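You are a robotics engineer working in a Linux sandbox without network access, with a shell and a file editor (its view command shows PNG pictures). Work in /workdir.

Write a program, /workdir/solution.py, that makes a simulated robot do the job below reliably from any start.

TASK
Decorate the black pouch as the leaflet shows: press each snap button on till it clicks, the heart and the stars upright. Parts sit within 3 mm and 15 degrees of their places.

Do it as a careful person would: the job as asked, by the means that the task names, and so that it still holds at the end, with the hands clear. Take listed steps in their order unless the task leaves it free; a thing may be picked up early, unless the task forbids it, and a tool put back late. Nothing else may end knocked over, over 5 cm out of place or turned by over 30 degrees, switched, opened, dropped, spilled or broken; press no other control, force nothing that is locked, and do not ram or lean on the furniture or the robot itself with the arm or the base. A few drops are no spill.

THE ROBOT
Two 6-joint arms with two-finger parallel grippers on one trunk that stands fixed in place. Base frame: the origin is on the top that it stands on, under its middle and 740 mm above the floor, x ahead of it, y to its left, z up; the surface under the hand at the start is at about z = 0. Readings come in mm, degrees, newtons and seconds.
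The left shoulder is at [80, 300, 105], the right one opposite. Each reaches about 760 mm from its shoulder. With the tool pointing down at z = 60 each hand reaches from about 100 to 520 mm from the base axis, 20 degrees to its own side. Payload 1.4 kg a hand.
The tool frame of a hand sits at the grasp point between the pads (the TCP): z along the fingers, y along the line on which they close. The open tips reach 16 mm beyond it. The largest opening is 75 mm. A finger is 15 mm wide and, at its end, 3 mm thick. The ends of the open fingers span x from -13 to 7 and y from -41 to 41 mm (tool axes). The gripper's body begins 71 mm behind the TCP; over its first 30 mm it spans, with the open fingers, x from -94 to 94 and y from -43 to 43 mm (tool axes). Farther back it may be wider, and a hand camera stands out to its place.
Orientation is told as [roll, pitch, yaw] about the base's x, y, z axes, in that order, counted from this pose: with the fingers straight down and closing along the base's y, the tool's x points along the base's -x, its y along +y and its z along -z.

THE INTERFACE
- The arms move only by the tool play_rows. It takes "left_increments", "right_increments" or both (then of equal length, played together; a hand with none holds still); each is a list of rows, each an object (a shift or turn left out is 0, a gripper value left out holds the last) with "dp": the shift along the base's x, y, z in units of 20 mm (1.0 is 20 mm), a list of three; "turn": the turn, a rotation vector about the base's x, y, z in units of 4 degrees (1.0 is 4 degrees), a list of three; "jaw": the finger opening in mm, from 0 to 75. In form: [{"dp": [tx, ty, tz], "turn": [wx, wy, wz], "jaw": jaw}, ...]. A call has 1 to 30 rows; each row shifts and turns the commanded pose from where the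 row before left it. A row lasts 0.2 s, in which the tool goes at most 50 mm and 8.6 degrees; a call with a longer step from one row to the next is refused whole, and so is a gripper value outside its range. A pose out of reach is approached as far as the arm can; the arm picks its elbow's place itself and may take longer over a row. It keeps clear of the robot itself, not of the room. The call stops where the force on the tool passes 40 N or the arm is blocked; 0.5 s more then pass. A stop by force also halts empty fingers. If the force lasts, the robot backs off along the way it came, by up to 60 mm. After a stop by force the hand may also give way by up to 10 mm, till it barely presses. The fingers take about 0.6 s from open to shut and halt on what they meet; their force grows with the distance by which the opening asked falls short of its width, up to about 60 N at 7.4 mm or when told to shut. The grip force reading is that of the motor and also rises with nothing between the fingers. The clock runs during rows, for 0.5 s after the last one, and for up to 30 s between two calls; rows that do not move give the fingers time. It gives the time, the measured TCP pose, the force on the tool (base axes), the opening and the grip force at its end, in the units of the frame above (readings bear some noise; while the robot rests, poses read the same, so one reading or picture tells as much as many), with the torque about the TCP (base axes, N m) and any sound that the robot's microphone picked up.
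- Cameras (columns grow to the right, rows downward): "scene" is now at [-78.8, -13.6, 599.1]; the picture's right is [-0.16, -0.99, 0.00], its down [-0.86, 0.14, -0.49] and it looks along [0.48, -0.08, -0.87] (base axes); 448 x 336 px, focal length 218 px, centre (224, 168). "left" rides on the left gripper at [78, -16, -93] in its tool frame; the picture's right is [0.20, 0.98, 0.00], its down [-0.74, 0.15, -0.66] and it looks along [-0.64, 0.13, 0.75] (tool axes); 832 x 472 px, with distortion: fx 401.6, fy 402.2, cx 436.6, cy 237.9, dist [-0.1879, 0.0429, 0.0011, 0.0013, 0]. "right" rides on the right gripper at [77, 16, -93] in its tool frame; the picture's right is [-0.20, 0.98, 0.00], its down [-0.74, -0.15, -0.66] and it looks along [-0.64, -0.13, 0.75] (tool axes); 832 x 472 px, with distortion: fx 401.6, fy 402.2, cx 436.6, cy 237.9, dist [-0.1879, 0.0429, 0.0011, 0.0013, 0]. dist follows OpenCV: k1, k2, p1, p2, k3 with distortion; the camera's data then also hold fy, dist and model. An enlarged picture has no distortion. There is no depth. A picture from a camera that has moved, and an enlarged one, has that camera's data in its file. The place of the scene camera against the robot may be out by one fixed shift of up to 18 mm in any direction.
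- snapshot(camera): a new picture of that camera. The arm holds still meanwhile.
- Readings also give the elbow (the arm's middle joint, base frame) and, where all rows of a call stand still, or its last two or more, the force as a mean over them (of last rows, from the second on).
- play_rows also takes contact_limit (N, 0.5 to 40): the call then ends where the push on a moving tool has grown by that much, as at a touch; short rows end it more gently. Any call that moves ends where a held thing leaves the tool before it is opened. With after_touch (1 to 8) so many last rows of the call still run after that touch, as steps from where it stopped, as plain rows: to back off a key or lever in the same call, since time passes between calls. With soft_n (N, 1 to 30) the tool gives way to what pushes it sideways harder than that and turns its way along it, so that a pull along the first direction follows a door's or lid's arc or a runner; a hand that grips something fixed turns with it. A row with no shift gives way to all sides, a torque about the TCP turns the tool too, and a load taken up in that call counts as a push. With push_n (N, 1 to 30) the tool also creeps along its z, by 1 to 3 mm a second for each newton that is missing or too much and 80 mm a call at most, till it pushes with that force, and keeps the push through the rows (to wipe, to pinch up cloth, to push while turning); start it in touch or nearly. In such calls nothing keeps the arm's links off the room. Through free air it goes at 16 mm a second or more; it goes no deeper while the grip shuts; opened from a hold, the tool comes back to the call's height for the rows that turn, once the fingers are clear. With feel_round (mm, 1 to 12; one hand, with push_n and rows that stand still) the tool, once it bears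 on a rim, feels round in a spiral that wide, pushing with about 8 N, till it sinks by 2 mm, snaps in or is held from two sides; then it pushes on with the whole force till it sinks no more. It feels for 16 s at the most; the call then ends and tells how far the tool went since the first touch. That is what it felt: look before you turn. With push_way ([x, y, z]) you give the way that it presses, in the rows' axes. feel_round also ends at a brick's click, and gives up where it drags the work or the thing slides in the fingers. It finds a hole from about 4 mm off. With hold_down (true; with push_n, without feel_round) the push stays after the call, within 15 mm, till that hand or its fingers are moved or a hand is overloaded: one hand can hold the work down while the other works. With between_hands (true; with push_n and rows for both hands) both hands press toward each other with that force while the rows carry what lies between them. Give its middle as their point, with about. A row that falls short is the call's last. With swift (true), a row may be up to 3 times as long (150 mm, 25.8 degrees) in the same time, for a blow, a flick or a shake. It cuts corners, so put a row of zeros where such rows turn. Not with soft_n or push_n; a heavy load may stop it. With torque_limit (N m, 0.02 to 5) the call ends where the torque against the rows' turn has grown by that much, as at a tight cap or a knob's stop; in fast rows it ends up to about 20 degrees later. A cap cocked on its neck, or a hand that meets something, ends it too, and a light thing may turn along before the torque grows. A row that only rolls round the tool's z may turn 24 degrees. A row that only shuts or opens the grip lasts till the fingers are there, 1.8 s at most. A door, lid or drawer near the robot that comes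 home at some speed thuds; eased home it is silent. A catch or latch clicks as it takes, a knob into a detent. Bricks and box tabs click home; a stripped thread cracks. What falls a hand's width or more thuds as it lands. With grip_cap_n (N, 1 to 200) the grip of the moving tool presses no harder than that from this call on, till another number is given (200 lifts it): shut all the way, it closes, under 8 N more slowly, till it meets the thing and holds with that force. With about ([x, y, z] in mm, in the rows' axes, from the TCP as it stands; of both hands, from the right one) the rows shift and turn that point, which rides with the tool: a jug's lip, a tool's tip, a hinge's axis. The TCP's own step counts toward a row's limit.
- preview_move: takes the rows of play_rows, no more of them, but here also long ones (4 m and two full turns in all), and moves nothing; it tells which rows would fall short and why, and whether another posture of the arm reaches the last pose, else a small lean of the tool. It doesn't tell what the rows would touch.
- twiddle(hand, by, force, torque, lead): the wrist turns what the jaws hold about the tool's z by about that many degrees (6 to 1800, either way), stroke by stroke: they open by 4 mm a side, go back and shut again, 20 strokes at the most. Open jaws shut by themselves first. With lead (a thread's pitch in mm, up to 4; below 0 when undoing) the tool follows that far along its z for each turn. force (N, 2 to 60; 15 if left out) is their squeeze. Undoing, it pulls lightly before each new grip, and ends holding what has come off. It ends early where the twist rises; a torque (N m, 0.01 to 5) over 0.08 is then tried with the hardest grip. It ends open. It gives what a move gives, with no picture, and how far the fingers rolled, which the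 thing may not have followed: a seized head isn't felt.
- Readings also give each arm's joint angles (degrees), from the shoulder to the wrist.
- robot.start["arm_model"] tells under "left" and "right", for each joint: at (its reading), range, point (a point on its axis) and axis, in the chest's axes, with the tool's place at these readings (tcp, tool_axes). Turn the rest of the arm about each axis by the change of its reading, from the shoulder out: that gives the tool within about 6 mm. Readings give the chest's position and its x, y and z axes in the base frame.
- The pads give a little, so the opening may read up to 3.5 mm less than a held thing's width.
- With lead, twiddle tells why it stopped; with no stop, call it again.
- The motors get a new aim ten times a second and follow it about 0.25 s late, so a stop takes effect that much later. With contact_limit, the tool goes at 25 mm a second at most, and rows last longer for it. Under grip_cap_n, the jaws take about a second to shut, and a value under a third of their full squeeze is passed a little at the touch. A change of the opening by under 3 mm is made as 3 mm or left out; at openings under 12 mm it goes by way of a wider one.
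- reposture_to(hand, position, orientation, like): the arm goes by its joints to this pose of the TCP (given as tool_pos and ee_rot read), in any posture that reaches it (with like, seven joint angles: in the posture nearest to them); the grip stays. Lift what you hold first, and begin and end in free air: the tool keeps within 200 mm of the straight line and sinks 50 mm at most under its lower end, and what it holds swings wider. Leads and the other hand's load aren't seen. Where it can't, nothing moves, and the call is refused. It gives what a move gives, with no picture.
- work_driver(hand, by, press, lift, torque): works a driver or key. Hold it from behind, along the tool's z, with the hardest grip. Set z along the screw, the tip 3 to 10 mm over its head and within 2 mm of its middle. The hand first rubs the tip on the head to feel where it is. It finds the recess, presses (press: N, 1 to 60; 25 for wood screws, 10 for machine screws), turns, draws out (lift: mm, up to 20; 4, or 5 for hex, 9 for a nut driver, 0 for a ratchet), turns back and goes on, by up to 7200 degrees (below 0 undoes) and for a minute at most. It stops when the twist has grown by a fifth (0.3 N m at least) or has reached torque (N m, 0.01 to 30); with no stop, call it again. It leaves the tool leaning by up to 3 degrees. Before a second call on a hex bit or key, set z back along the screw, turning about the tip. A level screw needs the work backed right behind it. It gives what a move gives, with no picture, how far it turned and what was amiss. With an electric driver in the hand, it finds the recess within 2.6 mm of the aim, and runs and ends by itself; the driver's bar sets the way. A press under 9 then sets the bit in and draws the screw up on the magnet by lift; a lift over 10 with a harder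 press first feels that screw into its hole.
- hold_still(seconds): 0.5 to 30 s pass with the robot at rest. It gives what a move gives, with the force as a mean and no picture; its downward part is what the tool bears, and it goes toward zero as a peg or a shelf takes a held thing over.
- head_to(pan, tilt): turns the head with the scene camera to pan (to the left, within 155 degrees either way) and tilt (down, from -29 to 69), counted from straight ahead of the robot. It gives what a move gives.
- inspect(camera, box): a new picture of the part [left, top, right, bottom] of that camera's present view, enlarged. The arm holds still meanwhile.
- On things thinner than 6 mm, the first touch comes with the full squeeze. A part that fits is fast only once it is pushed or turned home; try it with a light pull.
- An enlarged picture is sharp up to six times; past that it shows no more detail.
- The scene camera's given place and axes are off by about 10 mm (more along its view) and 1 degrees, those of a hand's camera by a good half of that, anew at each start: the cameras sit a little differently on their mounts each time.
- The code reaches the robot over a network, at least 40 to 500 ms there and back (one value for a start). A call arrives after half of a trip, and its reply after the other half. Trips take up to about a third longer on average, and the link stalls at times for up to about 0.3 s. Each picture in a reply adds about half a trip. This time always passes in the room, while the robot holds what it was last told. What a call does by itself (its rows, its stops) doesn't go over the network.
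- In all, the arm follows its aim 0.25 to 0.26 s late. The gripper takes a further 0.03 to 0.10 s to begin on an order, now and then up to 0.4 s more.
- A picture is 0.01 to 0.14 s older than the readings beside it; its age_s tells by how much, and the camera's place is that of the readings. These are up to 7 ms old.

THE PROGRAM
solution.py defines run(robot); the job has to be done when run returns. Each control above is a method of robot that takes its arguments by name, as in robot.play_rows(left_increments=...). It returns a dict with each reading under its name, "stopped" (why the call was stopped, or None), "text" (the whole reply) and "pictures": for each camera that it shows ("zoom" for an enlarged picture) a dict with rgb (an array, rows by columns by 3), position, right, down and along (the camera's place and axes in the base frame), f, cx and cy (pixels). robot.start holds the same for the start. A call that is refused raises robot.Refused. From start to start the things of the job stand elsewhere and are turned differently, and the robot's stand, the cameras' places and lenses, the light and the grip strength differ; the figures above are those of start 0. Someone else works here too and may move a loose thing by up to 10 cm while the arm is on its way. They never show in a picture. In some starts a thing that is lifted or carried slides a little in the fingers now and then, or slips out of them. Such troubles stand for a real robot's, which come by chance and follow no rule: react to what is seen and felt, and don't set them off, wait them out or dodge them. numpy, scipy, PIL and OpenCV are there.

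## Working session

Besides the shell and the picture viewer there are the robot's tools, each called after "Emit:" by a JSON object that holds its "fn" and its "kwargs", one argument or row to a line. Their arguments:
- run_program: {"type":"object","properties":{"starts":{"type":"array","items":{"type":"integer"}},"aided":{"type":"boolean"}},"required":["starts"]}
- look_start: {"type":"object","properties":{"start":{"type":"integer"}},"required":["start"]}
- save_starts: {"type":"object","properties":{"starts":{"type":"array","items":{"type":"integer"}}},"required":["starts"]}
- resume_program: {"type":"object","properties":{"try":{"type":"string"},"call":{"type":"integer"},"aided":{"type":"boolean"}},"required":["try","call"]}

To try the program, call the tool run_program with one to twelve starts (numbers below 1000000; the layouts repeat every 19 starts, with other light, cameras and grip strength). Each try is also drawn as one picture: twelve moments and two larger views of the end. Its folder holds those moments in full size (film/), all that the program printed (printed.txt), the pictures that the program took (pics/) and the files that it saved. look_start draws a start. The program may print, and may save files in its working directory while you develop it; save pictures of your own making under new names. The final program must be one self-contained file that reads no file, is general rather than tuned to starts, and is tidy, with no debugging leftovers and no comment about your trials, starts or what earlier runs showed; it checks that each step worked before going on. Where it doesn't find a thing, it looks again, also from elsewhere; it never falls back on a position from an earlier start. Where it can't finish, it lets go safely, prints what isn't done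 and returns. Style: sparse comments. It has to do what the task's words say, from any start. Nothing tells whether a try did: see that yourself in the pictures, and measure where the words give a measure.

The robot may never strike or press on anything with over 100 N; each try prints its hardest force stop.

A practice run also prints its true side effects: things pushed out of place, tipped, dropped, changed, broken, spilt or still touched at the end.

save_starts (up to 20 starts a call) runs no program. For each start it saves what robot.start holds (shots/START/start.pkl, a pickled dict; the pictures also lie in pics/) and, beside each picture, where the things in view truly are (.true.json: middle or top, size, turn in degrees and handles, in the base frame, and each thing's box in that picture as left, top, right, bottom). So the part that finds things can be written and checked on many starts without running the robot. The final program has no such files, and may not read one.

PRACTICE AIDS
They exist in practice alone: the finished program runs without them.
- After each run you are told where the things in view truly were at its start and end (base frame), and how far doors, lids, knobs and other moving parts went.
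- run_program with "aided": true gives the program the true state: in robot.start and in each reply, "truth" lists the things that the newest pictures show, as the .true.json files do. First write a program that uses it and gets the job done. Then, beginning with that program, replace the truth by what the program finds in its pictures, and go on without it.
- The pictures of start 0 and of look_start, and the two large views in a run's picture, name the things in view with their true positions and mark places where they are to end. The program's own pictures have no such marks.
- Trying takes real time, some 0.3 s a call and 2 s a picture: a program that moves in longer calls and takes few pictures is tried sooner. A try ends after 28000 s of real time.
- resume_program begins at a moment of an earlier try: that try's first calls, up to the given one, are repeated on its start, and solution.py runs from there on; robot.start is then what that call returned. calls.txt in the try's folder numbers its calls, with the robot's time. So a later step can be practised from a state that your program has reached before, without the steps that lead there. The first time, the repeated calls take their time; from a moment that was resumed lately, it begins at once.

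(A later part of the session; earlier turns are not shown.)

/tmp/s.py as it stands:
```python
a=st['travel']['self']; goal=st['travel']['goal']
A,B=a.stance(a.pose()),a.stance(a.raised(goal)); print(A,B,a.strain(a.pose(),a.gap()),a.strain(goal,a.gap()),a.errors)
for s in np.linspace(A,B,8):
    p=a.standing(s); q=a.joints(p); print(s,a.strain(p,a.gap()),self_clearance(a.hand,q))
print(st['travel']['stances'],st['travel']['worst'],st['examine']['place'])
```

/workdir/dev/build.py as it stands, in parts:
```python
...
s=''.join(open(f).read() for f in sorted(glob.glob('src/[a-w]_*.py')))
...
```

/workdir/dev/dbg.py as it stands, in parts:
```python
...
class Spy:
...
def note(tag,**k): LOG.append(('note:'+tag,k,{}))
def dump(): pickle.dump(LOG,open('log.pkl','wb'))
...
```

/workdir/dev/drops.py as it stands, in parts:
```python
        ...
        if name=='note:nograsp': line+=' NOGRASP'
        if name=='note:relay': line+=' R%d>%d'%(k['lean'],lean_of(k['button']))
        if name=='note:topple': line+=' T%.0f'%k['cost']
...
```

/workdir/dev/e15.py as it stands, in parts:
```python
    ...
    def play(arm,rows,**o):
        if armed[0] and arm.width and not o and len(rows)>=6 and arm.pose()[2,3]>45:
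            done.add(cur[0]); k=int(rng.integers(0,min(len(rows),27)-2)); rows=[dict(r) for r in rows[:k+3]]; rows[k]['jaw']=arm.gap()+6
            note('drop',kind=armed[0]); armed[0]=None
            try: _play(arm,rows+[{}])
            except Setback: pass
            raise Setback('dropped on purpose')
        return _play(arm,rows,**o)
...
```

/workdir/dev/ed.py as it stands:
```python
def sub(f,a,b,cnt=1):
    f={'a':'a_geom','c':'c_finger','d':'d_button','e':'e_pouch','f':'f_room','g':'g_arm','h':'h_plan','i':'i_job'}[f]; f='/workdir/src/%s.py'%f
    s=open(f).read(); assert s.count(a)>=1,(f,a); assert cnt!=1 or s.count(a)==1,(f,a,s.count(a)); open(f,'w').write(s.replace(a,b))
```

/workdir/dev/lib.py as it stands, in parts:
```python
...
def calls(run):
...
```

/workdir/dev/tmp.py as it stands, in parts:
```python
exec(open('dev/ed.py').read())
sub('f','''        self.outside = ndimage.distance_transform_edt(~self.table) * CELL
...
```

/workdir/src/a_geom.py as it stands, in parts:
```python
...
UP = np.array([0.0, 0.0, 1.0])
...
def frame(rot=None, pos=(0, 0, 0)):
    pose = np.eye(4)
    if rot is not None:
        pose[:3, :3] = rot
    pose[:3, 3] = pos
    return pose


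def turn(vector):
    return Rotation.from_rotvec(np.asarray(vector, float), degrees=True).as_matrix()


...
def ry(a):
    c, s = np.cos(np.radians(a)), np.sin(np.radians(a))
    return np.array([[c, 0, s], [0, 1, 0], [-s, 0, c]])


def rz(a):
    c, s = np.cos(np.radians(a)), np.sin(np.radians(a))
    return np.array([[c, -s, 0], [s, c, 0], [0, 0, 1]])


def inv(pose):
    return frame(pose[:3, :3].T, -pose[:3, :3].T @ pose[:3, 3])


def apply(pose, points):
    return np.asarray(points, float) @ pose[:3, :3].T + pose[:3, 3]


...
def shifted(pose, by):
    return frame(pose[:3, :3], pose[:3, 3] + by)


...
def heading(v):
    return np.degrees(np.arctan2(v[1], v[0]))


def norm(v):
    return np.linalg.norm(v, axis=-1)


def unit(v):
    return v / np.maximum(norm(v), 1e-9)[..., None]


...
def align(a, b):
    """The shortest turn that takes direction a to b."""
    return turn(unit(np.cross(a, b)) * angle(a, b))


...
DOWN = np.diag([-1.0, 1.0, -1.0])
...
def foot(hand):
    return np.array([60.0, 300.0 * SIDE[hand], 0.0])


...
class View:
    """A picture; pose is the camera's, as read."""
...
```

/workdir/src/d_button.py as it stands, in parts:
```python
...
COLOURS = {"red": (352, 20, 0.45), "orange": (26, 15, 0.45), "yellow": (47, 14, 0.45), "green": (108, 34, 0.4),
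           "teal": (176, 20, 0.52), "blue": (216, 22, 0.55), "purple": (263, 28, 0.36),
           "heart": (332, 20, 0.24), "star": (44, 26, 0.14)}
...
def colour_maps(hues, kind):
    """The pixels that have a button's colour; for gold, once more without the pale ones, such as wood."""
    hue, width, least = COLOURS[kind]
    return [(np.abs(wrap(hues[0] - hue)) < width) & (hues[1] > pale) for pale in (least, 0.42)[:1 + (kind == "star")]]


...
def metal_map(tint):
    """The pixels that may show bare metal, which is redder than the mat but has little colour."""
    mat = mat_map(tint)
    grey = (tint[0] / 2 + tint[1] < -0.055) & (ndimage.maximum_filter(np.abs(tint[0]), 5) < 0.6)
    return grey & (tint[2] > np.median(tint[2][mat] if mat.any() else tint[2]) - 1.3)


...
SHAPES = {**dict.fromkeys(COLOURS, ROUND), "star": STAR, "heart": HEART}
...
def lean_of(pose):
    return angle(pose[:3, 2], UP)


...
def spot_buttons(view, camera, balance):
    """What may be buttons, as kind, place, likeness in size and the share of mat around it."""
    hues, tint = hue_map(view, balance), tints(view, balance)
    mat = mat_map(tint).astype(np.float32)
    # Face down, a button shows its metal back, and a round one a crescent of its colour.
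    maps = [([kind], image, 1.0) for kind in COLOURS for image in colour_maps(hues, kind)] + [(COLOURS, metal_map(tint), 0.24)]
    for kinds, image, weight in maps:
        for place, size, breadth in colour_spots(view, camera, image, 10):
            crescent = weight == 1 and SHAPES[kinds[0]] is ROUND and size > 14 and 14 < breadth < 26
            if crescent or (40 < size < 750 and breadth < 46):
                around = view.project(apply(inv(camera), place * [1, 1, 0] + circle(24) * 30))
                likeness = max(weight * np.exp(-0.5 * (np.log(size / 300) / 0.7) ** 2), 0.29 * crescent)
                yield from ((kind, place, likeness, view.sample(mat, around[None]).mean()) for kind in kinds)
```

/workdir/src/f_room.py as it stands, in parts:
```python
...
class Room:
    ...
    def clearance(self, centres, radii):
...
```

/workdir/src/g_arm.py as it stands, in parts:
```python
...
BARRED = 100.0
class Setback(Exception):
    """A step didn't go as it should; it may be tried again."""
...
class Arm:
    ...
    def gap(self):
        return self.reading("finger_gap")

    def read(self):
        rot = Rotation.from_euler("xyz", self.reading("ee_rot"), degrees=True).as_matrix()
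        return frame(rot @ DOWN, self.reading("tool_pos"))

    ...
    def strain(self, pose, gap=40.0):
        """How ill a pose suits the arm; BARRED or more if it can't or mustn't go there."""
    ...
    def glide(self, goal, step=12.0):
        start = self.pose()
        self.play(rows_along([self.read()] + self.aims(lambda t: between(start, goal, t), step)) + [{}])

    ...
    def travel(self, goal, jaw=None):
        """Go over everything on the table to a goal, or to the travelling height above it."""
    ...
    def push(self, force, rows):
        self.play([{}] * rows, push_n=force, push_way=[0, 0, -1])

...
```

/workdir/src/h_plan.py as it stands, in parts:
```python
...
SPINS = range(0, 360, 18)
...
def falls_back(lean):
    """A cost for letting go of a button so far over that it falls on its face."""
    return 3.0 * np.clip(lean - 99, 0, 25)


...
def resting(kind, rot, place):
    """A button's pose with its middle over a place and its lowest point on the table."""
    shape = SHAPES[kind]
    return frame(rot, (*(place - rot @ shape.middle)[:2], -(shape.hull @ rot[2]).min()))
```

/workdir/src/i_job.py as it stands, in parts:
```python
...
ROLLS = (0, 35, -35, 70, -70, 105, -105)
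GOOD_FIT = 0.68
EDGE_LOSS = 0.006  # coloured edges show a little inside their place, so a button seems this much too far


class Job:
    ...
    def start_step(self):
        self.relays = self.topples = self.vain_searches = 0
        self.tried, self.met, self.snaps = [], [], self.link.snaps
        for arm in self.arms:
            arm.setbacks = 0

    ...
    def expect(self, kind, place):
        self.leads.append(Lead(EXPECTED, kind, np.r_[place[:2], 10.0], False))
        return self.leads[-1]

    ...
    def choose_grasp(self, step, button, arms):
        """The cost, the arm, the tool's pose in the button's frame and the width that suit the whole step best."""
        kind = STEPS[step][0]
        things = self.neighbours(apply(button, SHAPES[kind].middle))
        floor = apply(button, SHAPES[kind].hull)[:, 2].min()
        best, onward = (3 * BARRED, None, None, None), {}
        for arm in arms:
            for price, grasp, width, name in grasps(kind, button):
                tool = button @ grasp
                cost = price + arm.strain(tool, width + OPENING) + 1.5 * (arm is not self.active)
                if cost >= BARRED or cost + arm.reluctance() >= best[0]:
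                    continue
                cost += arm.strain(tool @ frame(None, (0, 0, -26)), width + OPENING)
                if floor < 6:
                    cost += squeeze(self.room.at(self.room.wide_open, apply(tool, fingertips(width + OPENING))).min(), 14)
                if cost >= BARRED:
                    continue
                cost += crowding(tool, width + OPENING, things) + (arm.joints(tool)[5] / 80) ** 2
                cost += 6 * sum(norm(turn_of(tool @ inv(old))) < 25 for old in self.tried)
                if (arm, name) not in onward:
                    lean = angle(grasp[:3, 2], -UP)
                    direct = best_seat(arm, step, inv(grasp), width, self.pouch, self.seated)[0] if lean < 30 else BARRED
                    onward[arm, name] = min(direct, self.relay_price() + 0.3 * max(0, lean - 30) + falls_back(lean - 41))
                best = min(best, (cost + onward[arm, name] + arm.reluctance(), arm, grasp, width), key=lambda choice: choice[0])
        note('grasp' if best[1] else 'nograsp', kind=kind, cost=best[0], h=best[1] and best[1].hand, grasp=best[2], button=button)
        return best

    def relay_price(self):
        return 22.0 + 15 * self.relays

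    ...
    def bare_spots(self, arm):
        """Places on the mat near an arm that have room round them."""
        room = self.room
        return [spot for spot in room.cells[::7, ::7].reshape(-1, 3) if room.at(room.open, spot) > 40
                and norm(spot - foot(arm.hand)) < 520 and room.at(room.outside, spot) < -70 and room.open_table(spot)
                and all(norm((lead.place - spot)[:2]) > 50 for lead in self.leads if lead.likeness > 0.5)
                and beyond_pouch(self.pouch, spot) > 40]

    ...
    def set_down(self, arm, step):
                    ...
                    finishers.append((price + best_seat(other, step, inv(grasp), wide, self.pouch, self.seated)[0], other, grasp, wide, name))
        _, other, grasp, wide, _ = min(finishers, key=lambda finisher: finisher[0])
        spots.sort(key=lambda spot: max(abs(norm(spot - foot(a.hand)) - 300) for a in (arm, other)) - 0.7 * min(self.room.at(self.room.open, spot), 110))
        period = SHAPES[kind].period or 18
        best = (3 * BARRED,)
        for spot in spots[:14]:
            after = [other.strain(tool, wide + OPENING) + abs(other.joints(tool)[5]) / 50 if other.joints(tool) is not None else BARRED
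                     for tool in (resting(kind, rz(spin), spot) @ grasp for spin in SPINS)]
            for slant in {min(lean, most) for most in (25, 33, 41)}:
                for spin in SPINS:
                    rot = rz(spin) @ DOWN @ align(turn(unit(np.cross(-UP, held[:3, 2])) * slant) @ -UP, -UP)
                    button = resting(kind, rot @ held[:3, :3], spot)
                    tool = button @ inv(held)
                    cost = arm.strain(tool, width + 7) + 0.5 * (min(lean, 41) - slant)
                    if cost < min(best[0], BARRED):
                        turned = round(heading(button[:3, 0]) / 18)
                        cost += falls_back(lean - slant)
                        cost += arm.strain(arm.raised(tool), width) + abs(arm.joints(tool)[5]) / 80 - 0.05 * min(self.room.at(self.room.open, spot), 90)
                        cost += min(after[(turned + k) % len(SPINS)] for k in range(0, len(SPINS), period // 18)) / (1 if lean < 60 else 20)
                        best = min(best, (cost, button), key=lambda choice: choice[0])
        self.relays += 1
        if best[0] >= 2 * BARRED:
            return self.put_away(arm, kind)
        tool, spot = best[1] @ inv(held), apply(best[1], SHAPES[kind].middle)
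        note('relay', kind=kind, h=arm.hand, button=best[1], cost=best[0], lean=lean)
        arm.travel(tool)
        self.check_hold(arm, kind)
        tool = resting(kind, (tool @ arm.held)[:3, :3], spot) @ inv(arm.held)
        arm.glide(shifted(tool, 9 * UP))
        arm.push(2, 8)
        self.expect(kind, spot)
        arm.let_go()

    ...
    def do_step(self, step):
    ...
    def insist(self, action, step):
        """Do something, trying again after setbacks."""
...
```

View /workdir/pics/a.png

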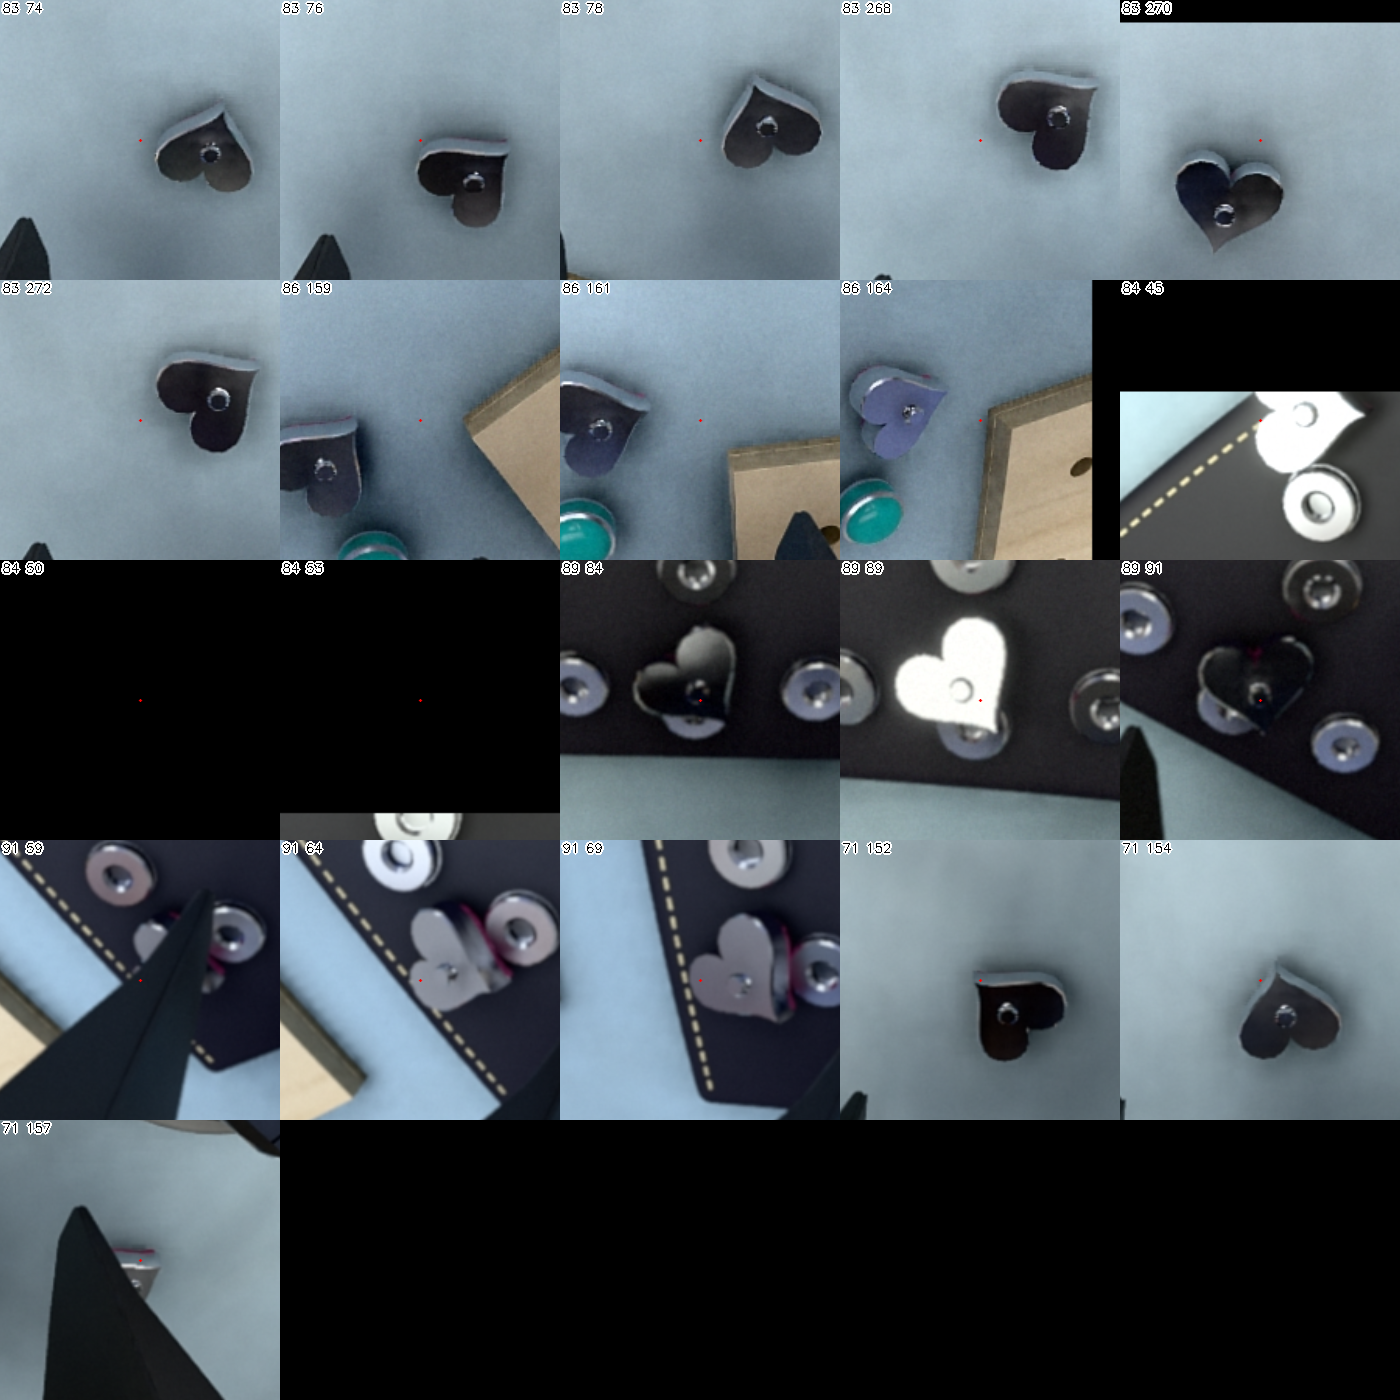

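```bash
cd /workdir && cat > /tmp/p.py <<'E'
exec(open('dev/ed.py').read())
sub('h','''    return 3.0 * np.clip(lean - 99, 0, 25)''','''    return 3.0 * np.clip(lean - 90, 0, 25)''')
sub('i','''if lean < 30 else BARRED
                    onward[arm, name] = min(direct, self.relay_price() + 0.3 * max(0, lean - 30) + falls_back(lean - 41))''',
'''if lean < 30 else np.inf
                    onward[arm, name] = min(direct, self.relay_price() + 0.3 * max(0, lean - 30) + falls_back(lean - 52))''')
sub('i','''            for slant in {min(lean, most) for most in (25, 33, 41)}:
                for spin in SPINS:
                    rot = rz(spin) @ DOWN @ align(turn(unit(np.cross(-UP, held[:3, 2])) * slant) @ -UP, -UP)
                    button = resting(kind, rot @ held[:3, :3], spot)
                    tool = button @ inv(held)
                    cost = arm.strain(tool, width + 7) + 0.5 * (min(lean, 41) - slant)
''','''            for slant, gap in {(min(lean, most), gap) for most, gap in RELEASES if lean > 115 or not gap}:
                for spin in SPINS:
                    rot = rz(spin) @ DOWN @ align(turn(unit(np.cross(-UP, held[:3, 2])) * slant) @ -UP, -UP)
                    button = shifted(resting(kind, rot @ held[:3, :3], spot), gap * UP)
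                    tool = button @ inv(held)
                    cost = arm.strain(tool, width + 7) + 0.5 * max(0, min(lean, 41) - slant) + 0.5 * gap
''')
sub('i','''                        best = min(best, (cost, button), key=lambda choice: choice[0])
''','''                        best = min(best, (cost, button, gap), key=lambda choice: choice[0])
''')
sub('i','''        tool, spot = best[1] @ inv(held), apply(best[1], SHAPES[kind].middle)
        note('relay', kind=kind, h=arm.hand, button=best[1], cost=best[0], lean=lean)
''','''        _, button, gap = best
        tool, spot = button @ inv(held), apply(button, SHAPES[kind].middle)
        note('relay', kind=kind, h=arm.hand, button=button, cost=best[0], lean=lean, gap=gap)
''')
sub('i','''        arm.glide(shifted(tool, 9 * UP))
        arm.push(2, 8)
        self.expect(kind, spot)''','''        arm.glide(shifted(tool, (gap + 9) * UP))
        if gap:
            arm.glide(shifted(tool, gap * UP))
        else:
            arm.push(2, 8)
        self.expect(kind, spot)''')
sub('i','''GOOD_FIT = 0.68
''','''GOOD_FIT = 0.68
RELEASES = ((25, 0), (33, 0), (41, 0), (50, 11), (57, 22))  # the hand's slant, and the gap under the button that it needs
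''')
sub('d','''    maps = [([kind], image, 1.0) for kind in COLOURS for image in colour_maps(hues, kind)] + [(COLOURS, metal_map(tint), 0.24)]
''','''    maps = [([kind], image, 1.0) for kind in COLOURS for image in colour_maps(hues, kind)]
    maps += [(COLOURS, metal_map(tint), 0.24), (["heart"], ndimage.binary_opening((mat == 0) & (hues[1] < 0.4)), 0.24)]
''')
E
python /tmp/p.py; cat > dev/t87.py <<'E'
exec(open('dev/lib.py').read())
for arg in sys.argv[1:]:
    run,rng=arg.split(':'); a,b=map(int,rng.split('-')); bal={}; cnt=0
    L=list(calls('runs/'+run))
    for n,name,k,r,pic in L:
        if name=='note:measure': bal.setdefault(k['h'],k['balance'])
    for n,name,k,r,pic in L:
        if name=='snapshot' and a<=n<=b and k['camera']!='scene' and cnt<4:
            v=View(pic); t=[t for t in r.get('truth') or [] if 'heart' in t['name']]; cnt+=1
            if not t: continue
            out=[(round(float(norm((p-t[0]['centre'])[:2]))),round(float(l),2),round(float(m),2)) for kind,p,l,m in spot_buttons(v,v.pose,bal.get(k['camera'],np.ones(3))) if kind=='heart' and l*(.15+.85*m)>.1]
            print(run,n,sorted(out))
E
python dev/t87.py 039_start83:71-90 039_start83:264-280 039_start86:155-170 039_start84:43-60 039_start89:82-99 039_start91:54-70 038_start71:145-160 | cut -c1-200
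```

```text
039_start83 74 [(18, 0.23, 1.0), (115, 0.2, 0.85)]
039_start83 76 [(16, 0.23, 1.0), (114, 0.21, 0.53), (372, 0.2, 0.86)]
039_start83 78 [(19, 0.23, 1.0), (237, 0.14, 0.88), (380, 0.23, 0.52), (488, 0.18, 0.85), (505, 0.22, 0.83)]
039_start83 88 [(386, 0.23, 0.88), (453, 0.15, 1.0), (456, 0.85, 1.0)]
039_start83 268 [(19, 0.23, 1.0), (250, 0.17, 0.9), (676, 0.23, 0.84), (682, 0.19, 0.85), (801, 0.97, 0.83), (805, 0.24, 0.83)]
039_start83 270 [(16, 0.22, 1.0)]
039_start83 272 [(18, 0.23, 1.0), (248, 0.15, 0.89), (677, 0.24, 0.84), (682, 0.2, 0.84), (804, 0.24, 0.83), (805, 0.99, 0.82)]
039_start83 275 [(584, 0.11, 1.0), (587, 0.86, 1.0)]
039_start86 159 [(102, 0.17, 1.0), (158, 0.24, 0.81), (184, 0.2, 0.83), (192, 0.22, 0.86), (434, 0.16, 0.83), (516, 0.99, 0.0), (704, 0.11, 0.98)]
039_start86 161 [(160, 0.16, 0.88), (164, 0.24, 0.96), (202, 0.24, 0.53), (215, 0.87, 0.65)]
039_start86 164 [(32, 0.16, 0.92), (152, 0.19, 1.0), (165, 0.16, 0.88), (171, 0.23, 0.88), (301, 0.22, 0.79), (357, 0.19, 0.83), (400, 0.21, 0.83), (401, 0.19, 0.83), (463, 0.87, 0.0)]
039_start86 169 [(415, 0.24, 0.83), (601, 0.88, 0.0)]
039_start84 45 [(206, 0.22, 0.62), (206, 0.22, 0.62), (234, 0.16, 0.92), (237, 0.42, 0.96)]
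039_start84 50 [(150, 0.23, 0.71), (236, 0.17, 0.88), (265, 0.18, 0.58)]
039_start84 53 [(141, 0.23, 0.54), (171, 0.22, 0.92), (234, 0.17, 0.75), (234, 0.3, 0.75)]
039_start84 58 [(147, 0.22, 0.71), (176, 0.23, 0.96), (236, 0.17, 0.88), (238, 0.42, 0.88)]
039_start89 84 [(182, 0.86, 0.12), (184, 0.2, 0.88), (245, 0.78, 0.0)]
039_start89 89 [(95, 0.15, 0.89), (147, 0.13, 0.87), (148, 0.12, 0.87), (180, 0.94, 0.16), (187, 0.19, 0.9), (236, 0.82, 0.0), (280, 0.18, 0.88), (284, 0.24, 0.88)]
039_start89 91 [(95, 0.13, 0.83), (181, 0.78, 0.15)]
039_start89 96 [(182, 0.77, 0.21), (193, 0.15, 0.92), (237, 0.83, 0.0)]
039_start91 59 [(229, 0.18, 0.83)]
039_start91 64 [(88, 0.15, 0.68), (231, 0.17, 0.83), (389, 0.74, 0.0)]
039_start91 69 [(124, 0.18, 0.88), (349, 0.21, 0.88), (354, 0.82, 0.88)]
038_start71 152 [(13, 0.23, 1.0), (190, 0.19, 0.85), (279, 0.19, 0.88), (280, 0.42, 0.88)]
038_start71 154 [(12, 0.24, 1.0), (101, 0.16, 0.8), (107, 0.24, 0.83), (185, 0.22, 0.88), (321, 0.24, 0.7)]
038_start71 157 [(108, 0.24, 1.0), (189, 0.1, 1.0), (276, 0.14, 0.92), (278, 0.48, 0.92)]
```

```bash
cd /workdir && cat > dev/e16.py <<'E'
TROUBLES=(Exception,)
_run=run
def run(robot):
    robot=Spy(robot)
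    seed=int(abs(robot.start['left_tool_pos'][2])*10+abs(robot.start['right_tool_pos'][0])*10); rng=np.random.default_rng(seed)
    left=[0]
    _take=Job.take
    def take(s,arm,kind,button,*a):
        _take(s,arm,kind,button,*a)
        if left[0] and lean_of(button)<35:
            left[0]-=1; note('snapped',step=-1)
            spots=[p for p in s.bare_spots(arm) if 200<norm(p-foot(arm.hand))<400 and p[0]>150 and s.room.clearance(p[None]+20*UP,10)>90] or s.bare_spots(arm)
            for i in rng.permutation(len(spots)):
                p=spots[i]; goal=frame(rz(heading(p-foot(arm.hand))+rng.uniform(-40,40))@ry(rng.uniform(-25,25))@DOWN,p+66*UP)
                if arm.strain(goal)<10: break
            arm.travel(goal); note('drop',kind=kind); d=[*rng.uniform(-.5,.5,2),0]
            try: arm.play([{'dp':d},{'jaw':arm.gap()+6,'dp':d},{'dp':d},{'dp':d},{},{},{},{},{}])
            except Setback: pass
            s.start_step()
            raise Setback('dropped on purpose')
    def decorate(s):
        s.insist(s.begin,0)
        for step,left[0] in ((0,3),):
            s.start_step()
            for again in (1,):
                try: s.insist(lambda: s.do_step(step),step)
                except Setback as e:
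                    print('GAVE UP',step,str(e)[-60:])
        print('seated',list(s.seated))
    Job.take,Job.decorate=take,decorate
    Job.finish=lambda s:None
    try: _run(robot)
    finally: dump()
E
python dev/build.py e16; sed -i "s/line+=' R%d>%d'%(k\['lean'\],lean_of(k\['button'\]))/line+=' R%d>%d+%d'%(k['lean'],lean_of(k['button']),k.get('gap',0))/" dev/drops.py
```

```text
undefined place in top
2267 lines
```

Emit:
{"fn": "run_program", "kwargs": {
  "starts": [81,83,86,89,91,68,71,75,77,92],
  "aided": true
}}

```text
start 81: the program ran to its end; ended at 563 s after 367 calls; force stops 0; side effects: none; picture: runs/040_start81/film.png
truly, at the start (base frame, mm): leather pouch middle [305.0, -40.0, 7.0], turned -90.0 degrees; round snap button middle [180.0, 17.0, 8.0], turned 18.0 degrees; star snap button middle [411.0, -7.0, 6.0], turned 50.0 degrees; round snap button middle [411.0, -58.0, 8.0], turned 132.0 degrees; round snap button middle [210.0, 279.0, 8.0], turned 152.0 degrees; round snap button middle [81.0, 111.0, 8.0], turned 132.0 degrees; round snap button middle [416.0, -150.0, 8.0], turned 22.0 degrees; round snap button middle [209.0, -152.0, 8.0], turned 116.0 degrees; heart snap button middle [423.0, -228.0, 7.0], turned 61.0 degrees; star snap button middle [83.0, -134.0, 6.0], turned 127.0 degrees; round snap button middle [161.0, -33.0, 8.0], turned -36.0 degrees; spare snap button middle [318.0, -260.0, 17.0], turned -90.0 degrees; button board middle [295.0, -260.0, 6.0], turned -90.0 degrees; button board middle [295.0, 180.0, 6.0], turned -90.0 degrees; leaflet middle [567.0, -14.0, 133.0], turned -90.0 degrees; suede tassel middle [649.0, -550.0, 305.0], turned -86.0 degrees
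truly, at the end (base frame, mm): leather pouch middle [313.0, -37.0, 7.0], turned -92.0 degrees; round snap button middle [181.0, 16.0, 8.0], turned 20.0 degrees; star snap button middle [411.0, -7.0, 6.0], turned 50.0 degrees; round snap button middle [411.0, -58.0, 8.0], turned 132.0 degrees; round snap button middle [81.0, 111.0, 8.0], turned 132.0 degrees; round snap button middle [416.0, -150.0, 8.0], turned 22.0 degrees; round snap button middle [209.0, -152.0, 8.0], turned 116.0 degrees; heart snap button middle [201.0, 121.0, 12.0], turned -73.0 degrees; star snap button middle [153.0, -171.0, 6.0], turned 128.0 degrees; round snap button middle [160.0, -31.0, 8.0], turned -43.0 degrees; button board middle [295.0, 180.0, 6.0], turned -90.0 degrees; spare snap button middle [318.0, 224.0, 17.0], turned -90.0 degrees; leaflet middle [567.0, -14.0, 133.0], turned -90.0 degrees; button board middle [295.0, -260.0, 6.0], turned -90.0 degrees; spare snap button middle [318.0, -260.0, 17.0], turned -90.0 degrees
GAVE UP 0 no hand can get at the heart button
seated []

start 83: the program ran to its end; ended at 1638 s after 787 calls; force stops 1, the hardest at 40 N; side effects: none; picture: runs/040_start83/film.png
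truly, at the start (base frame, mm): leather pouch middle [305.0, 160.0, 7.0], turned -90.0 degrees; round snap button middle [376.0, 304.0, 8.0], turned 40.0 degrees; round snap button middle [407.0, 109.0, 8.0], turned 107.0 degrees; round snap button middle [444.0, 242.0, 8.0], turned -115.0 degrees; round snap button middle [407.0, -103.0, 8.0], turned 111.0 degrees; heart snap button middle [473.0, -142.0, 7.0], turned 113.0 degrees; star snap button middle [182.0, 109.0, 6.0], turned -131.0 degrees; round snap button middle [375.0, -190.0, 8.0], turned 114.0 degrees; button board middle [287.0, 381.0, 6.0], turned -86.0 degrees; leaflet middle [587.0, 115.0, 133.0], turned -90.0 degrees; spare snap button middle [318.0, -60.0, 17.0], turned -90.0 degrees; button board middle [295.0, -60.0, 6.0], turned -90.0 degrees; suede tassel middle [649.0, -260.0, 305.0], turned -91.0 degrees; suede tassel middle [649.0, -170.0, 305.0], turned -96.0 degrees
truly, at the end (base frame, mm): leather pouch middle [305.0, 160.0, 7.0], turned -90.0 degrees; round snap button middle [407.0, -103.0, 8.0], turned 111.0 degrees; heart snap button middle [106.0, -62.0, 7.0], turned -26.0 degrees; round snap button middle [375.0, -190.0, 8.0], turned 114.0 degrees; button board middle [295.0, -60.0, 6.0], turned -90.0 degrees; spare snap button middle [318.0, -60.0, 17.0], turned -90.0 degrees; scrap tray middle [215.0, -565.0, 11.0], turned -90.0 degrees
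GAVE UP 0 the heart button doesn't go on
seated []

start 86: the program ran to its end; ended at 792 s after 414 calls; force stops 0; side effects: none; picture: runs/040_start86/film.png
truly, at the start (base frame, mm): leather pouch middle [328.0, -41.0, 7.0], turned 180.0 degrees; round snap button middle [264.0, 67.0, 8.0], turned 20.0 degrees; star snap button middle [166.0, -20.0, 6.0], turned -131.0 degrees; round snap button middle [334.0, 292.0, 8.0], turned -145.0 degrees; round snap button middle [403.0, 112.0, 8.0], turned -152.0 degrees; round snap button middle [424.0, 223.0, 8.0], turned -19.0 degrees; round snap button middle [154.0, 54.0, 8.0], turned -154.0 degrees; round snap button middle [398.0, -325.0, 8.0], turned -41.0 degrees; heart snap button middle [369.0, -144.0, 7.0], turned -123.0 degrees; star snap button middle [275.0, -148.0, 6.0], turned -8.0 degrees; round snap button middle [149.0, -191.0, 8.0], turned 165.0 degrees; spare snap button middle [318.0, -260.0, 17.0], turned -90.0 degrees; spare snap button middle [318.0, 224.0, 17.0], turned -90.0 degrees; button board middle [295.0, -260.0, 6.0], turned -90.0 degrees; button board middle [295.0, 180.0, 6.0], turned -90.0 degrees; leaflet middle [563.0, 31.0, 133.0], turned -92.0 degrees
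truly, at the end (base frame, mm): leather pouch middle [328.0, -41.0, 7.0], turned 180.0 degrees; round snap button middle [264.0, 67.0, 8.0], turned 20.0 degrees; star snap button middle [166.0, -20.0, 6.0], turned -132.0 degrees; round snap button middle [334.0, 292.0, 8.0], turned -145.0 degrees; round snap button middle [403.0, 112.0, 8.0], turned -152.0 degrees; round snap button middle [424.0, 223.0, 8.0], turned -19.0 degrees; round snap button middle [143.0, 56.0, 8.0], turned -136.0 degrees; heart snap button middle [64.0, 59.0, 7.0], turned 150.0 degrees; star snap button middle [275.0, -148.0, 6.0], turned -8.0 degrees; round snap button middle [149.0, -191.0, 8.0], turned 165.0 degrees; button board middle [295.0, 180.0, 6.0], turned -90.0 degrees; spare snap button middle [318.0, 224.0, 17.0], turned -90.0 degrees; button board middle [295.0, -260.0, 6.0], turned -90.0 degrees; spare snap button middle [318.0, -260.0, 17.0], turned -90.0 degrees; leaflet middle [563.0, 31.0, 133.0], turned -92.0 degrees
GAVE UP 0 the heart button doesn't go on
seated []

start 89: the program ran to its end; ended at 1209 s after 605 calls; force stops 0; side effects: none; picture: runs/040_start89/film.png
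truly, at the start (base frame, mm): leather pouch middle [305.0, -240.0, 7.0], turned -90.0 degrees; round snap button middle [421.0, -166.0, 8.0], turned 160.0 degrees; star snap button middle [103.0, -93.0, 6.0], turned -54.0 degrees; round snap button middle [411.0, 35.0, 8.0], turned 119.0 degrees; heart snap button middle [386.0, -546.0, 7.0], turned 166.0 degrees; round snap button middle [415.0, -420.0, 8.0], turned 63.0 degrees; leaflet middle [562.0, -322.0, 133.0], turned -93.0 degrees; spare snap button middle [318.0, -460.0, 17.0], turned -90.0 degrees; button board middle [295.0, -460.0, 6.0], turned -90.0 degrees; spare snap button middle [318.0, 24.0, 17.0], turned -90.0 degrees; button board middle [295.0, -20.0, 6.0], turned -90.0 degrees; suede tassel middle [649.0, -570.0, 305.0], turned -96.0 degrees
truly, at the end (base frame, mm): leather pouch middle [303.0, -241.0, 7.0], turned -89.0 degrees; round snap button middle [421.0, -166.0, 8.0], turned 160.0 degrees; star snap button middle [103.0, -93.0, 6.0], turned -54.0 degrees; round snap button middle [103.0, -146.0, 8.0], turned -155.0 degrees; round snap button middle [411.0, 35.0, 8.0], turned 119.0 degrees; round snap button middle [189.0, -150.0, 8.0], turned 149.0 degrees; heart snap button middle [441.0, -216.0, 12.0], turned -152.0 degrees; round snap button middle [415.0, -420.0, 8.0], turned 63.0 degrees; spare snap button middle [318.0, 24.0, 17.0], turned -90.0 degrees; button board middle [295.0, -20.0, 6.0], turned -90.0 degrees; button board middle [295.0, -460.0, 6.0], turned -90.0 degrees; leaflet middle [562.0, -322.0, 133.0], turned -93.0 degrees; spare snap button middle [318.0, -460.0, 17.0], turned -90.0 degrees
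GAVE UP 0 no loose heart button is to be seen
seated []

start 91: the program ran to its end; ended at 2146 s after 1095 calls; force stops 0; side effects: none; picture: runs/040_start91/film.png
truly, at the start (base frame, mm): leather pouch middle [305.0, 60.0, 7.0], turned -90.0 degrees; star snap button middle [130.0, 240.0, 6.0], turned -80.0 degrees; round snap button middle [414.0, 299.0, 8.0], turned 101.0 degrees; round snap button middle [426.0, 384.0, 8.0], turned -101.0 degrees; round snap button middle [404.0, 182.0, 8.0], turned 82.0 degrees; round snap button middle [425.0, -125.0, 8.0], turned 162.0 degrees; round snap button middle [413.0, -24.0, 8.0], turned -132.0 degrees; heart snap button middle [164.0, -235.0, 7.0], turned -99.0 degrees; spare snap button middle [318.0, 324.0, 17.0], turned -90.0 degrees; button board middle [295.0, 280.0, 6.0], turned -90.0 degrees; button board middle [295.0, -160.0, 6.0], turned -90.0 degrees; leaflet middle [566.0, 106.0, 133.0], turned -93.0 degrees; suede tassel middle [649.0, -270.0, 305.0], turned -96.0 degrees; suede tassel middle [649.0, -360.0, 305.0], turned -91.0 degrees; suede tassel middle [649.0, -450.0, 305.0], turned -86.0 degrees; scrap tray middle [215.0, -665.0, 11.0], turned -90.0 degrees
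truly, at the end (base frame, mm): leather pouch middle [305.0, 60.0, 7.0], turned -90.0 degrees; round snap button middle [414.0, 299.0, 8.0], turned 101.0 degrees; round snap button middle [426.0, 384.0, 8.0], turned -101.0 degrees; round snap button middle [404.0, 182.0, 8.0], turned 82.0 degrees; round snap button middle [425.0, -125.0, 8.0], turned 162.0 degrees; round snap button middle [413.0, -24.0, 8.0], turned -132.0 degrees; heart snap button middle [307.0, 60.0, 22.0], turned -89.0 degrees; round snap button middle [78.0, -102.0, 8.0], turned 108.0 degrees; button board middle [295.0, -160.0, 6.0], turned -90.0 degrees; button board middle [295.0, 280.0, 6.0], turned -90.0 degrees; leaflet middle [566.0, 106.0, 133.0], turned -93.0 degrees; spare snap button middle [318.0, 324.0, 17.0], turned -90.0 degrees; scrap tray middle [215.0, -665.0, 11.0], turned -90.0 degrees
seated [0]

start 68: the program ran to its end; ended at 727 s after 333 calls; force stops 2, the hardest at 40 N; side effects: none; picture: runs/040_start68/film.png
truly, at the start (base frame, mm): leather pouch middle [365.0, 142.0, 7.0], turned -85.0 degrees; round snap button middle [456.0, 358.0, 8.0], turned -160.0 degrees; round snap button middle [265.0, 520.0, 8.0], turned 111.0 degrees; round snap button middle [235.0, 256.0, 8.0], turned 106.0 degrees; round snap button middle [215.0, 116.0, 8.0], turned -129.0 degrees; round snap button middle [177.0, -21.0, 8.0], turned 105.0 degrees; heart snap button middle [138.0, 98.0, 7.0], turned -162.0 degrees; star snap button middle [392.0, -11.0, 6.0], turned 105.0 degrees; round snap button middle [62.0, -79.0, 8.0], turned 87.0 degrees; spare snap button middle [318.0, 424.0, 17.0], turned -90.0 degrees; spare snap button middle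 [318.0, -60.0, 17.0], turned -90.0 degrees; button board middle [295.0, -60.0, 6.0], turned -90.0 degrees; button board middle [295.0, 380.0, 6.0], turned -90.0 degrees; leaflet middle [573.0, 103.0, 133.0], turned -93.0 degrees
truly, at the end (base frame, mm): leather pouch middle [365.0, 142.0, 7.0], turned -85.0 degrees; round snap button middle [183.0, -30.0, 5.0], turned 103.0 degrees; heart snap button middle [46.0, 37.0, 7.0], turned 136.0 degrees; star snap button middle [392.0, -11.0, 6.0], turned 105.0 degrees; round snap button middle [62.0, -79.0, 8.0], turned 87.0 degrees; button board middle [300.0, -67.0, 6.0], turned -90.0 degrees; spare snap button middle [322.0, -67.0, 17.0], turned -90.0 degrees; scrap tray middle [215.0, -565.0, 11.0], turned -90.0 degrees; bead bar middle [235.0, -765.0, 70.0], turned -90.0 degrees
GAVE UP 0 no hand can get at the heart button
seated []

start 71: the program ran to its end; ended at 1392 s after 655 calls; force stops 0; side effects: none; picture: runs/040_start71/film.png
truly, at the start (base frame, mm): leather pouch middle [334.0, -248.0, 7.0], turned -69.0 degrees; round snap button middle [450.0, 2.0, 8.0], turned -28.0 degrees; star snap button middle [70.0, -116.0, 6.0], turned -144.0 degrees; round snap button middle [79.0, -28.0, 8.0], turned 4.0 degrees; round snap button middle [377.0, -414.0, 8.0], turned 99.0 degrees; leaflet middle [563.0, -250.0, 133.0], turned -93.0 degrees; spare snap button middle [318.0, -460.0, 17.0], turned -90.0 degrees; button board middle [295.0, -460.0, 6.0], turned -90.0 degrees; spare snap button middle [318.0, 24.0, 17.0], turned -90.0 degrees; button board middle [295.0, -20.0, 6.0], turned -90.0 degrees; suede tassel middle [649.0, -570.0, 305.0], turned -96.0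 degrees
truly, at the end (base frame, mm): leather pouch middle [334.0, -248.0, 7.0], turned -69.0 degrees; round snap button middle [450.0, 2.0, 8.0], turned -28.0 degrees; star snap button middle [70.0, -116.0, 6.0], turned -144.0 degrees; round snap button middle [79.0, -28.0, 8.0], turned 4.0 degrees; round snap button middle [140.0, -110.0, 8.0], turned -19.0 degrees; round snap button middle [120.0, -458.0, 8.0], turned -142.0 degrees; round snap button middle [65.0, -443.0, 8.0], turned -150.0 degrees; heart snap button middle [336.0, -247.0, 22.0], turned -69.0 degrees; star snap button middle [165.0, -251.0, 6.0], turned 114.0 degrees; round snap button middle [377.0, -414.0, 8.0], turned 99.0 degrees; button board middle [295.0, -460.0, 6.0], turned -90.0 degrees; leaflet middle [563.0, -250.0, 133.0], turned -93.0 degrees; button board middle [295.0, -20.0, 6.0], turned -90.0 degrees; spare snap button middle [318.0, 24.0, 17.0], turned -90.0 degrees
seated [0]

start 75: the program ran to its end; ended at 948 s after 388 calls; force stops 0; side effects: none; picture: runs/040_start75/film.png
truly, at the start (base frame, mm): leather pouch middle [262.0, -156.0, 7.0], turned -77.0 degrees; round snap button middle [157.0, 42.0, 8.0], turned 95.0 degrees; star snap button middle [59.0, 64.0, 6.0], turned -80.0 degrees; round snap button middle [152.0, 0.0, 8.0], turned -95.0 degrees; round snap button middle [155.0, 101.0, 8.0], turned -164.0 degrees; round snap button middle [420.0, -49.0, 8.0], turned 61.0 degrees; round snap button middle [379.0, -186.0, 8.0], turned -121.0 degrees; round snap button middle [409.0, -303.0, 8.0], turned 161.0 degrees; star snap button middle [393.0, -450.0, 6.0], turned -33.0 degrees; round snap button middle [84.0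, -447.0, 8.0], turned -125.0 degrees; spare snap button middle [318.0, -360.0, 17.0], turned -90.0 degrees; button board middle [295.0, -360.0, 6.0], turned -90.0 degrees; spare snap button middle [318.0, 124.0, 17.0], turned -90.0 degrees; button board middle [295.0, 80.0, 6.0], turned -90.0 degrees; leaflet middle [568.0, -52.0, 133.0], turned -86.0 degrees
truly, at the end (base frame, mm): leather pouch middle [262.0, -156.0, 7.0], turned -77.0 degrees; round snap button middle [152.0, 0.0, 8.0], turned -95.0 degrees; round snap button middle [379.0, -186.0, 8.0], turned -121.0 degrees; round snap button middle [409.0, -303.0, 8.0], turned 161.0 degrees; heart snap button middle [50.0, -184.0, 7.0], turned -145.0 degrees; star snap button middle [393.0, -450.0, 6.0], turned -33.0 degrees; round snap button middle [84.0, -447.0, 8.0], turned -125.0 degrees; button board middle [295.0, 80.0, 6.0], turned -90.0 degrees; button board middle [295.0, -360.0, 6.0], turned -90.0 degrees; spare snap button middle [318.0, -360.0, 17.0], turned -90.0 degrees
GAVE UP 0 the heart button isn't where it was
seated []

start 77: the program ran to its end; ended at 765 s after 447 calls; force stops 0; side effects: none; picture: runs/040_start77/film.png
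truly, at the start (base frame, mm): leather pouch middle [338.0, 126.0, 7.0], turned -178.0 degrees; round snap button middle [167.0, 286.0, 8.0], turned 18.0 degrees; star snap button middle [464.0, 343.0, 6.0], turned 117.0 degrees; round snap button middle [261.0, 10.0, 8.0], turned 23.0 degrees; round snap button middle [177.0, -27.0, 8.0], turned -173.0 degrees; round snap button middle [178.0, -242.0, 8.0], turned 53.0 degrees; round snap button middle [416.0, -251.0, 8.0], turned -63.0 degrees; heart snap button middle [186.0, -121.0, 7.0], turned -93.0 degrees; star snap button middle [410.0, -92.0, 6.0], turned 109.0 degrees; round snap button middle [317.0, -20.0, 8.0], turned 10.0 degrees; spare snap button middle [318.0, 324.0, 17.0], turned -90.0 degrees; button board middle [295.0, 280.0, 6.0], turned -90.0 degrees; spare snap button middle [318.0, -160.0, 17.0], turned -90.0 degrees; button board middle [295.0, -160.0, 6.0], turned -90.0 degrees; suede tassel middle [649.0, -270.0, 305.0], turned -96.0 degrees; leaflet middle [586.0, -1.0, 133.0], turned -88.0 degrees
truly, at the end (base frame, mm): leather pouch middle [338.0, 126.0, 7.0], turned -178.0 degrees; round snap button middle [261.0, 10.0, 8.0], turned 23.0 degrees; round snap button middle [177.0, -27.0, 8.0], turned -173.0 degrees; round snap button middle [178.0, -242.0, 8.0], turned 53.0 degrees; heart snap button middle [71.0, -85.0, 7.0], turned 73.0 degrees; round snap button middle [317.0, -20.0, 8.0], turned 10.0 degrees; button board middle [295.0, -160.0, 6.0], turned -90.0 degrees; spare snap button middle [318.0, -160.0, 17.0], turned -90.0 degrees; button board middle [295.0, 280.0, 6.0], turned -90.0 degrees
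GAVE UP 0 the heart button doesn't go on
seated []

start 92: the program ran to its end; ended at 512 s after 309 calls; force stops 1, the hardest at 40 N; side effects: none; picture: runs/040_start92/film.png
truly, at the start (base frame, mm): leather pouch middle [305.0, -140.0, 7.0], turned -90.0 degrees; round snap button middle [149.0, 197.0, 8.0], turned 177.0 degrees; star snap button middle [162.0, -214.0, 6.0], turned 59.0 degrees; round snap button middle [76.0, 121.0, 8.0], turned -160.0 degrees; round snap button middle [377.0, 117.0, 8.0], turned 12.0 degrees; round snap button middle [125.0, 43.0, 8.0], turned 160.0 degrees; round snap button middle [427.0, -129.0, 8.0], turned 23.0 degrees; round snap button middle [383.0, -480.0, 8.0], turned 76.0 degrees; star snap button middle [431.0, 32.0, 6.0], turned -105.0 degrees; round snap button middle [367.0, -348.0, 8.0], turned 134.0 degrees; spare snap button middle [318.0, -360.0, 17.0], turned -90.0 degrees; button board middle [295.0, -360.0, 6.0], turned -90.0 degrees; spare snap button middle [318.0, 124.0, 17.0], turned -90.0 degrees; leaflet middle [570.0, -159.0, 133.0], turned -87.0 degrees; button board middle [295.0, 80.0, 6.0], turned -90.0 degrees
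truly, at the end (base frame, mm): leather pouch middle [305.0, -140.0, 7.0], turned -90.0 degrees; round snap button middle [149.0, 197.0, 8.0], turned 177.0 degrees; star snap button middle [159.0, -224.0, 7.0], turned 67.0 degrees; round snap button middle [76.0, 121.0, 8.0], turned -160.0 degrees; round snap button middle [377.0, 117.0, 8.0], turned 12.0 degrees; round snap button middle [125.0, 43.0, 8.0], turned 160.0 degrees; heart snap button middle [57.0, 17.0, 12.0], turned 150.0 degrees; round snap button middle [367.0, -348.0, 8.0], turned 134.0 degrees; button board middle [295.0, 80.0, 6.0], turned -90.0 degrees; spare snap button middle [318.0, 124.0, 17.0], turned -90.0 degrees; button board middle [295.0, -360.0, 6.0], turned -90.0 degrees; spare snap button middle [318.0, -360.0, 17.0], turned -90.0 degrees
GAVE UP 0 the fingers didn't shut on the heart button
seated []
```

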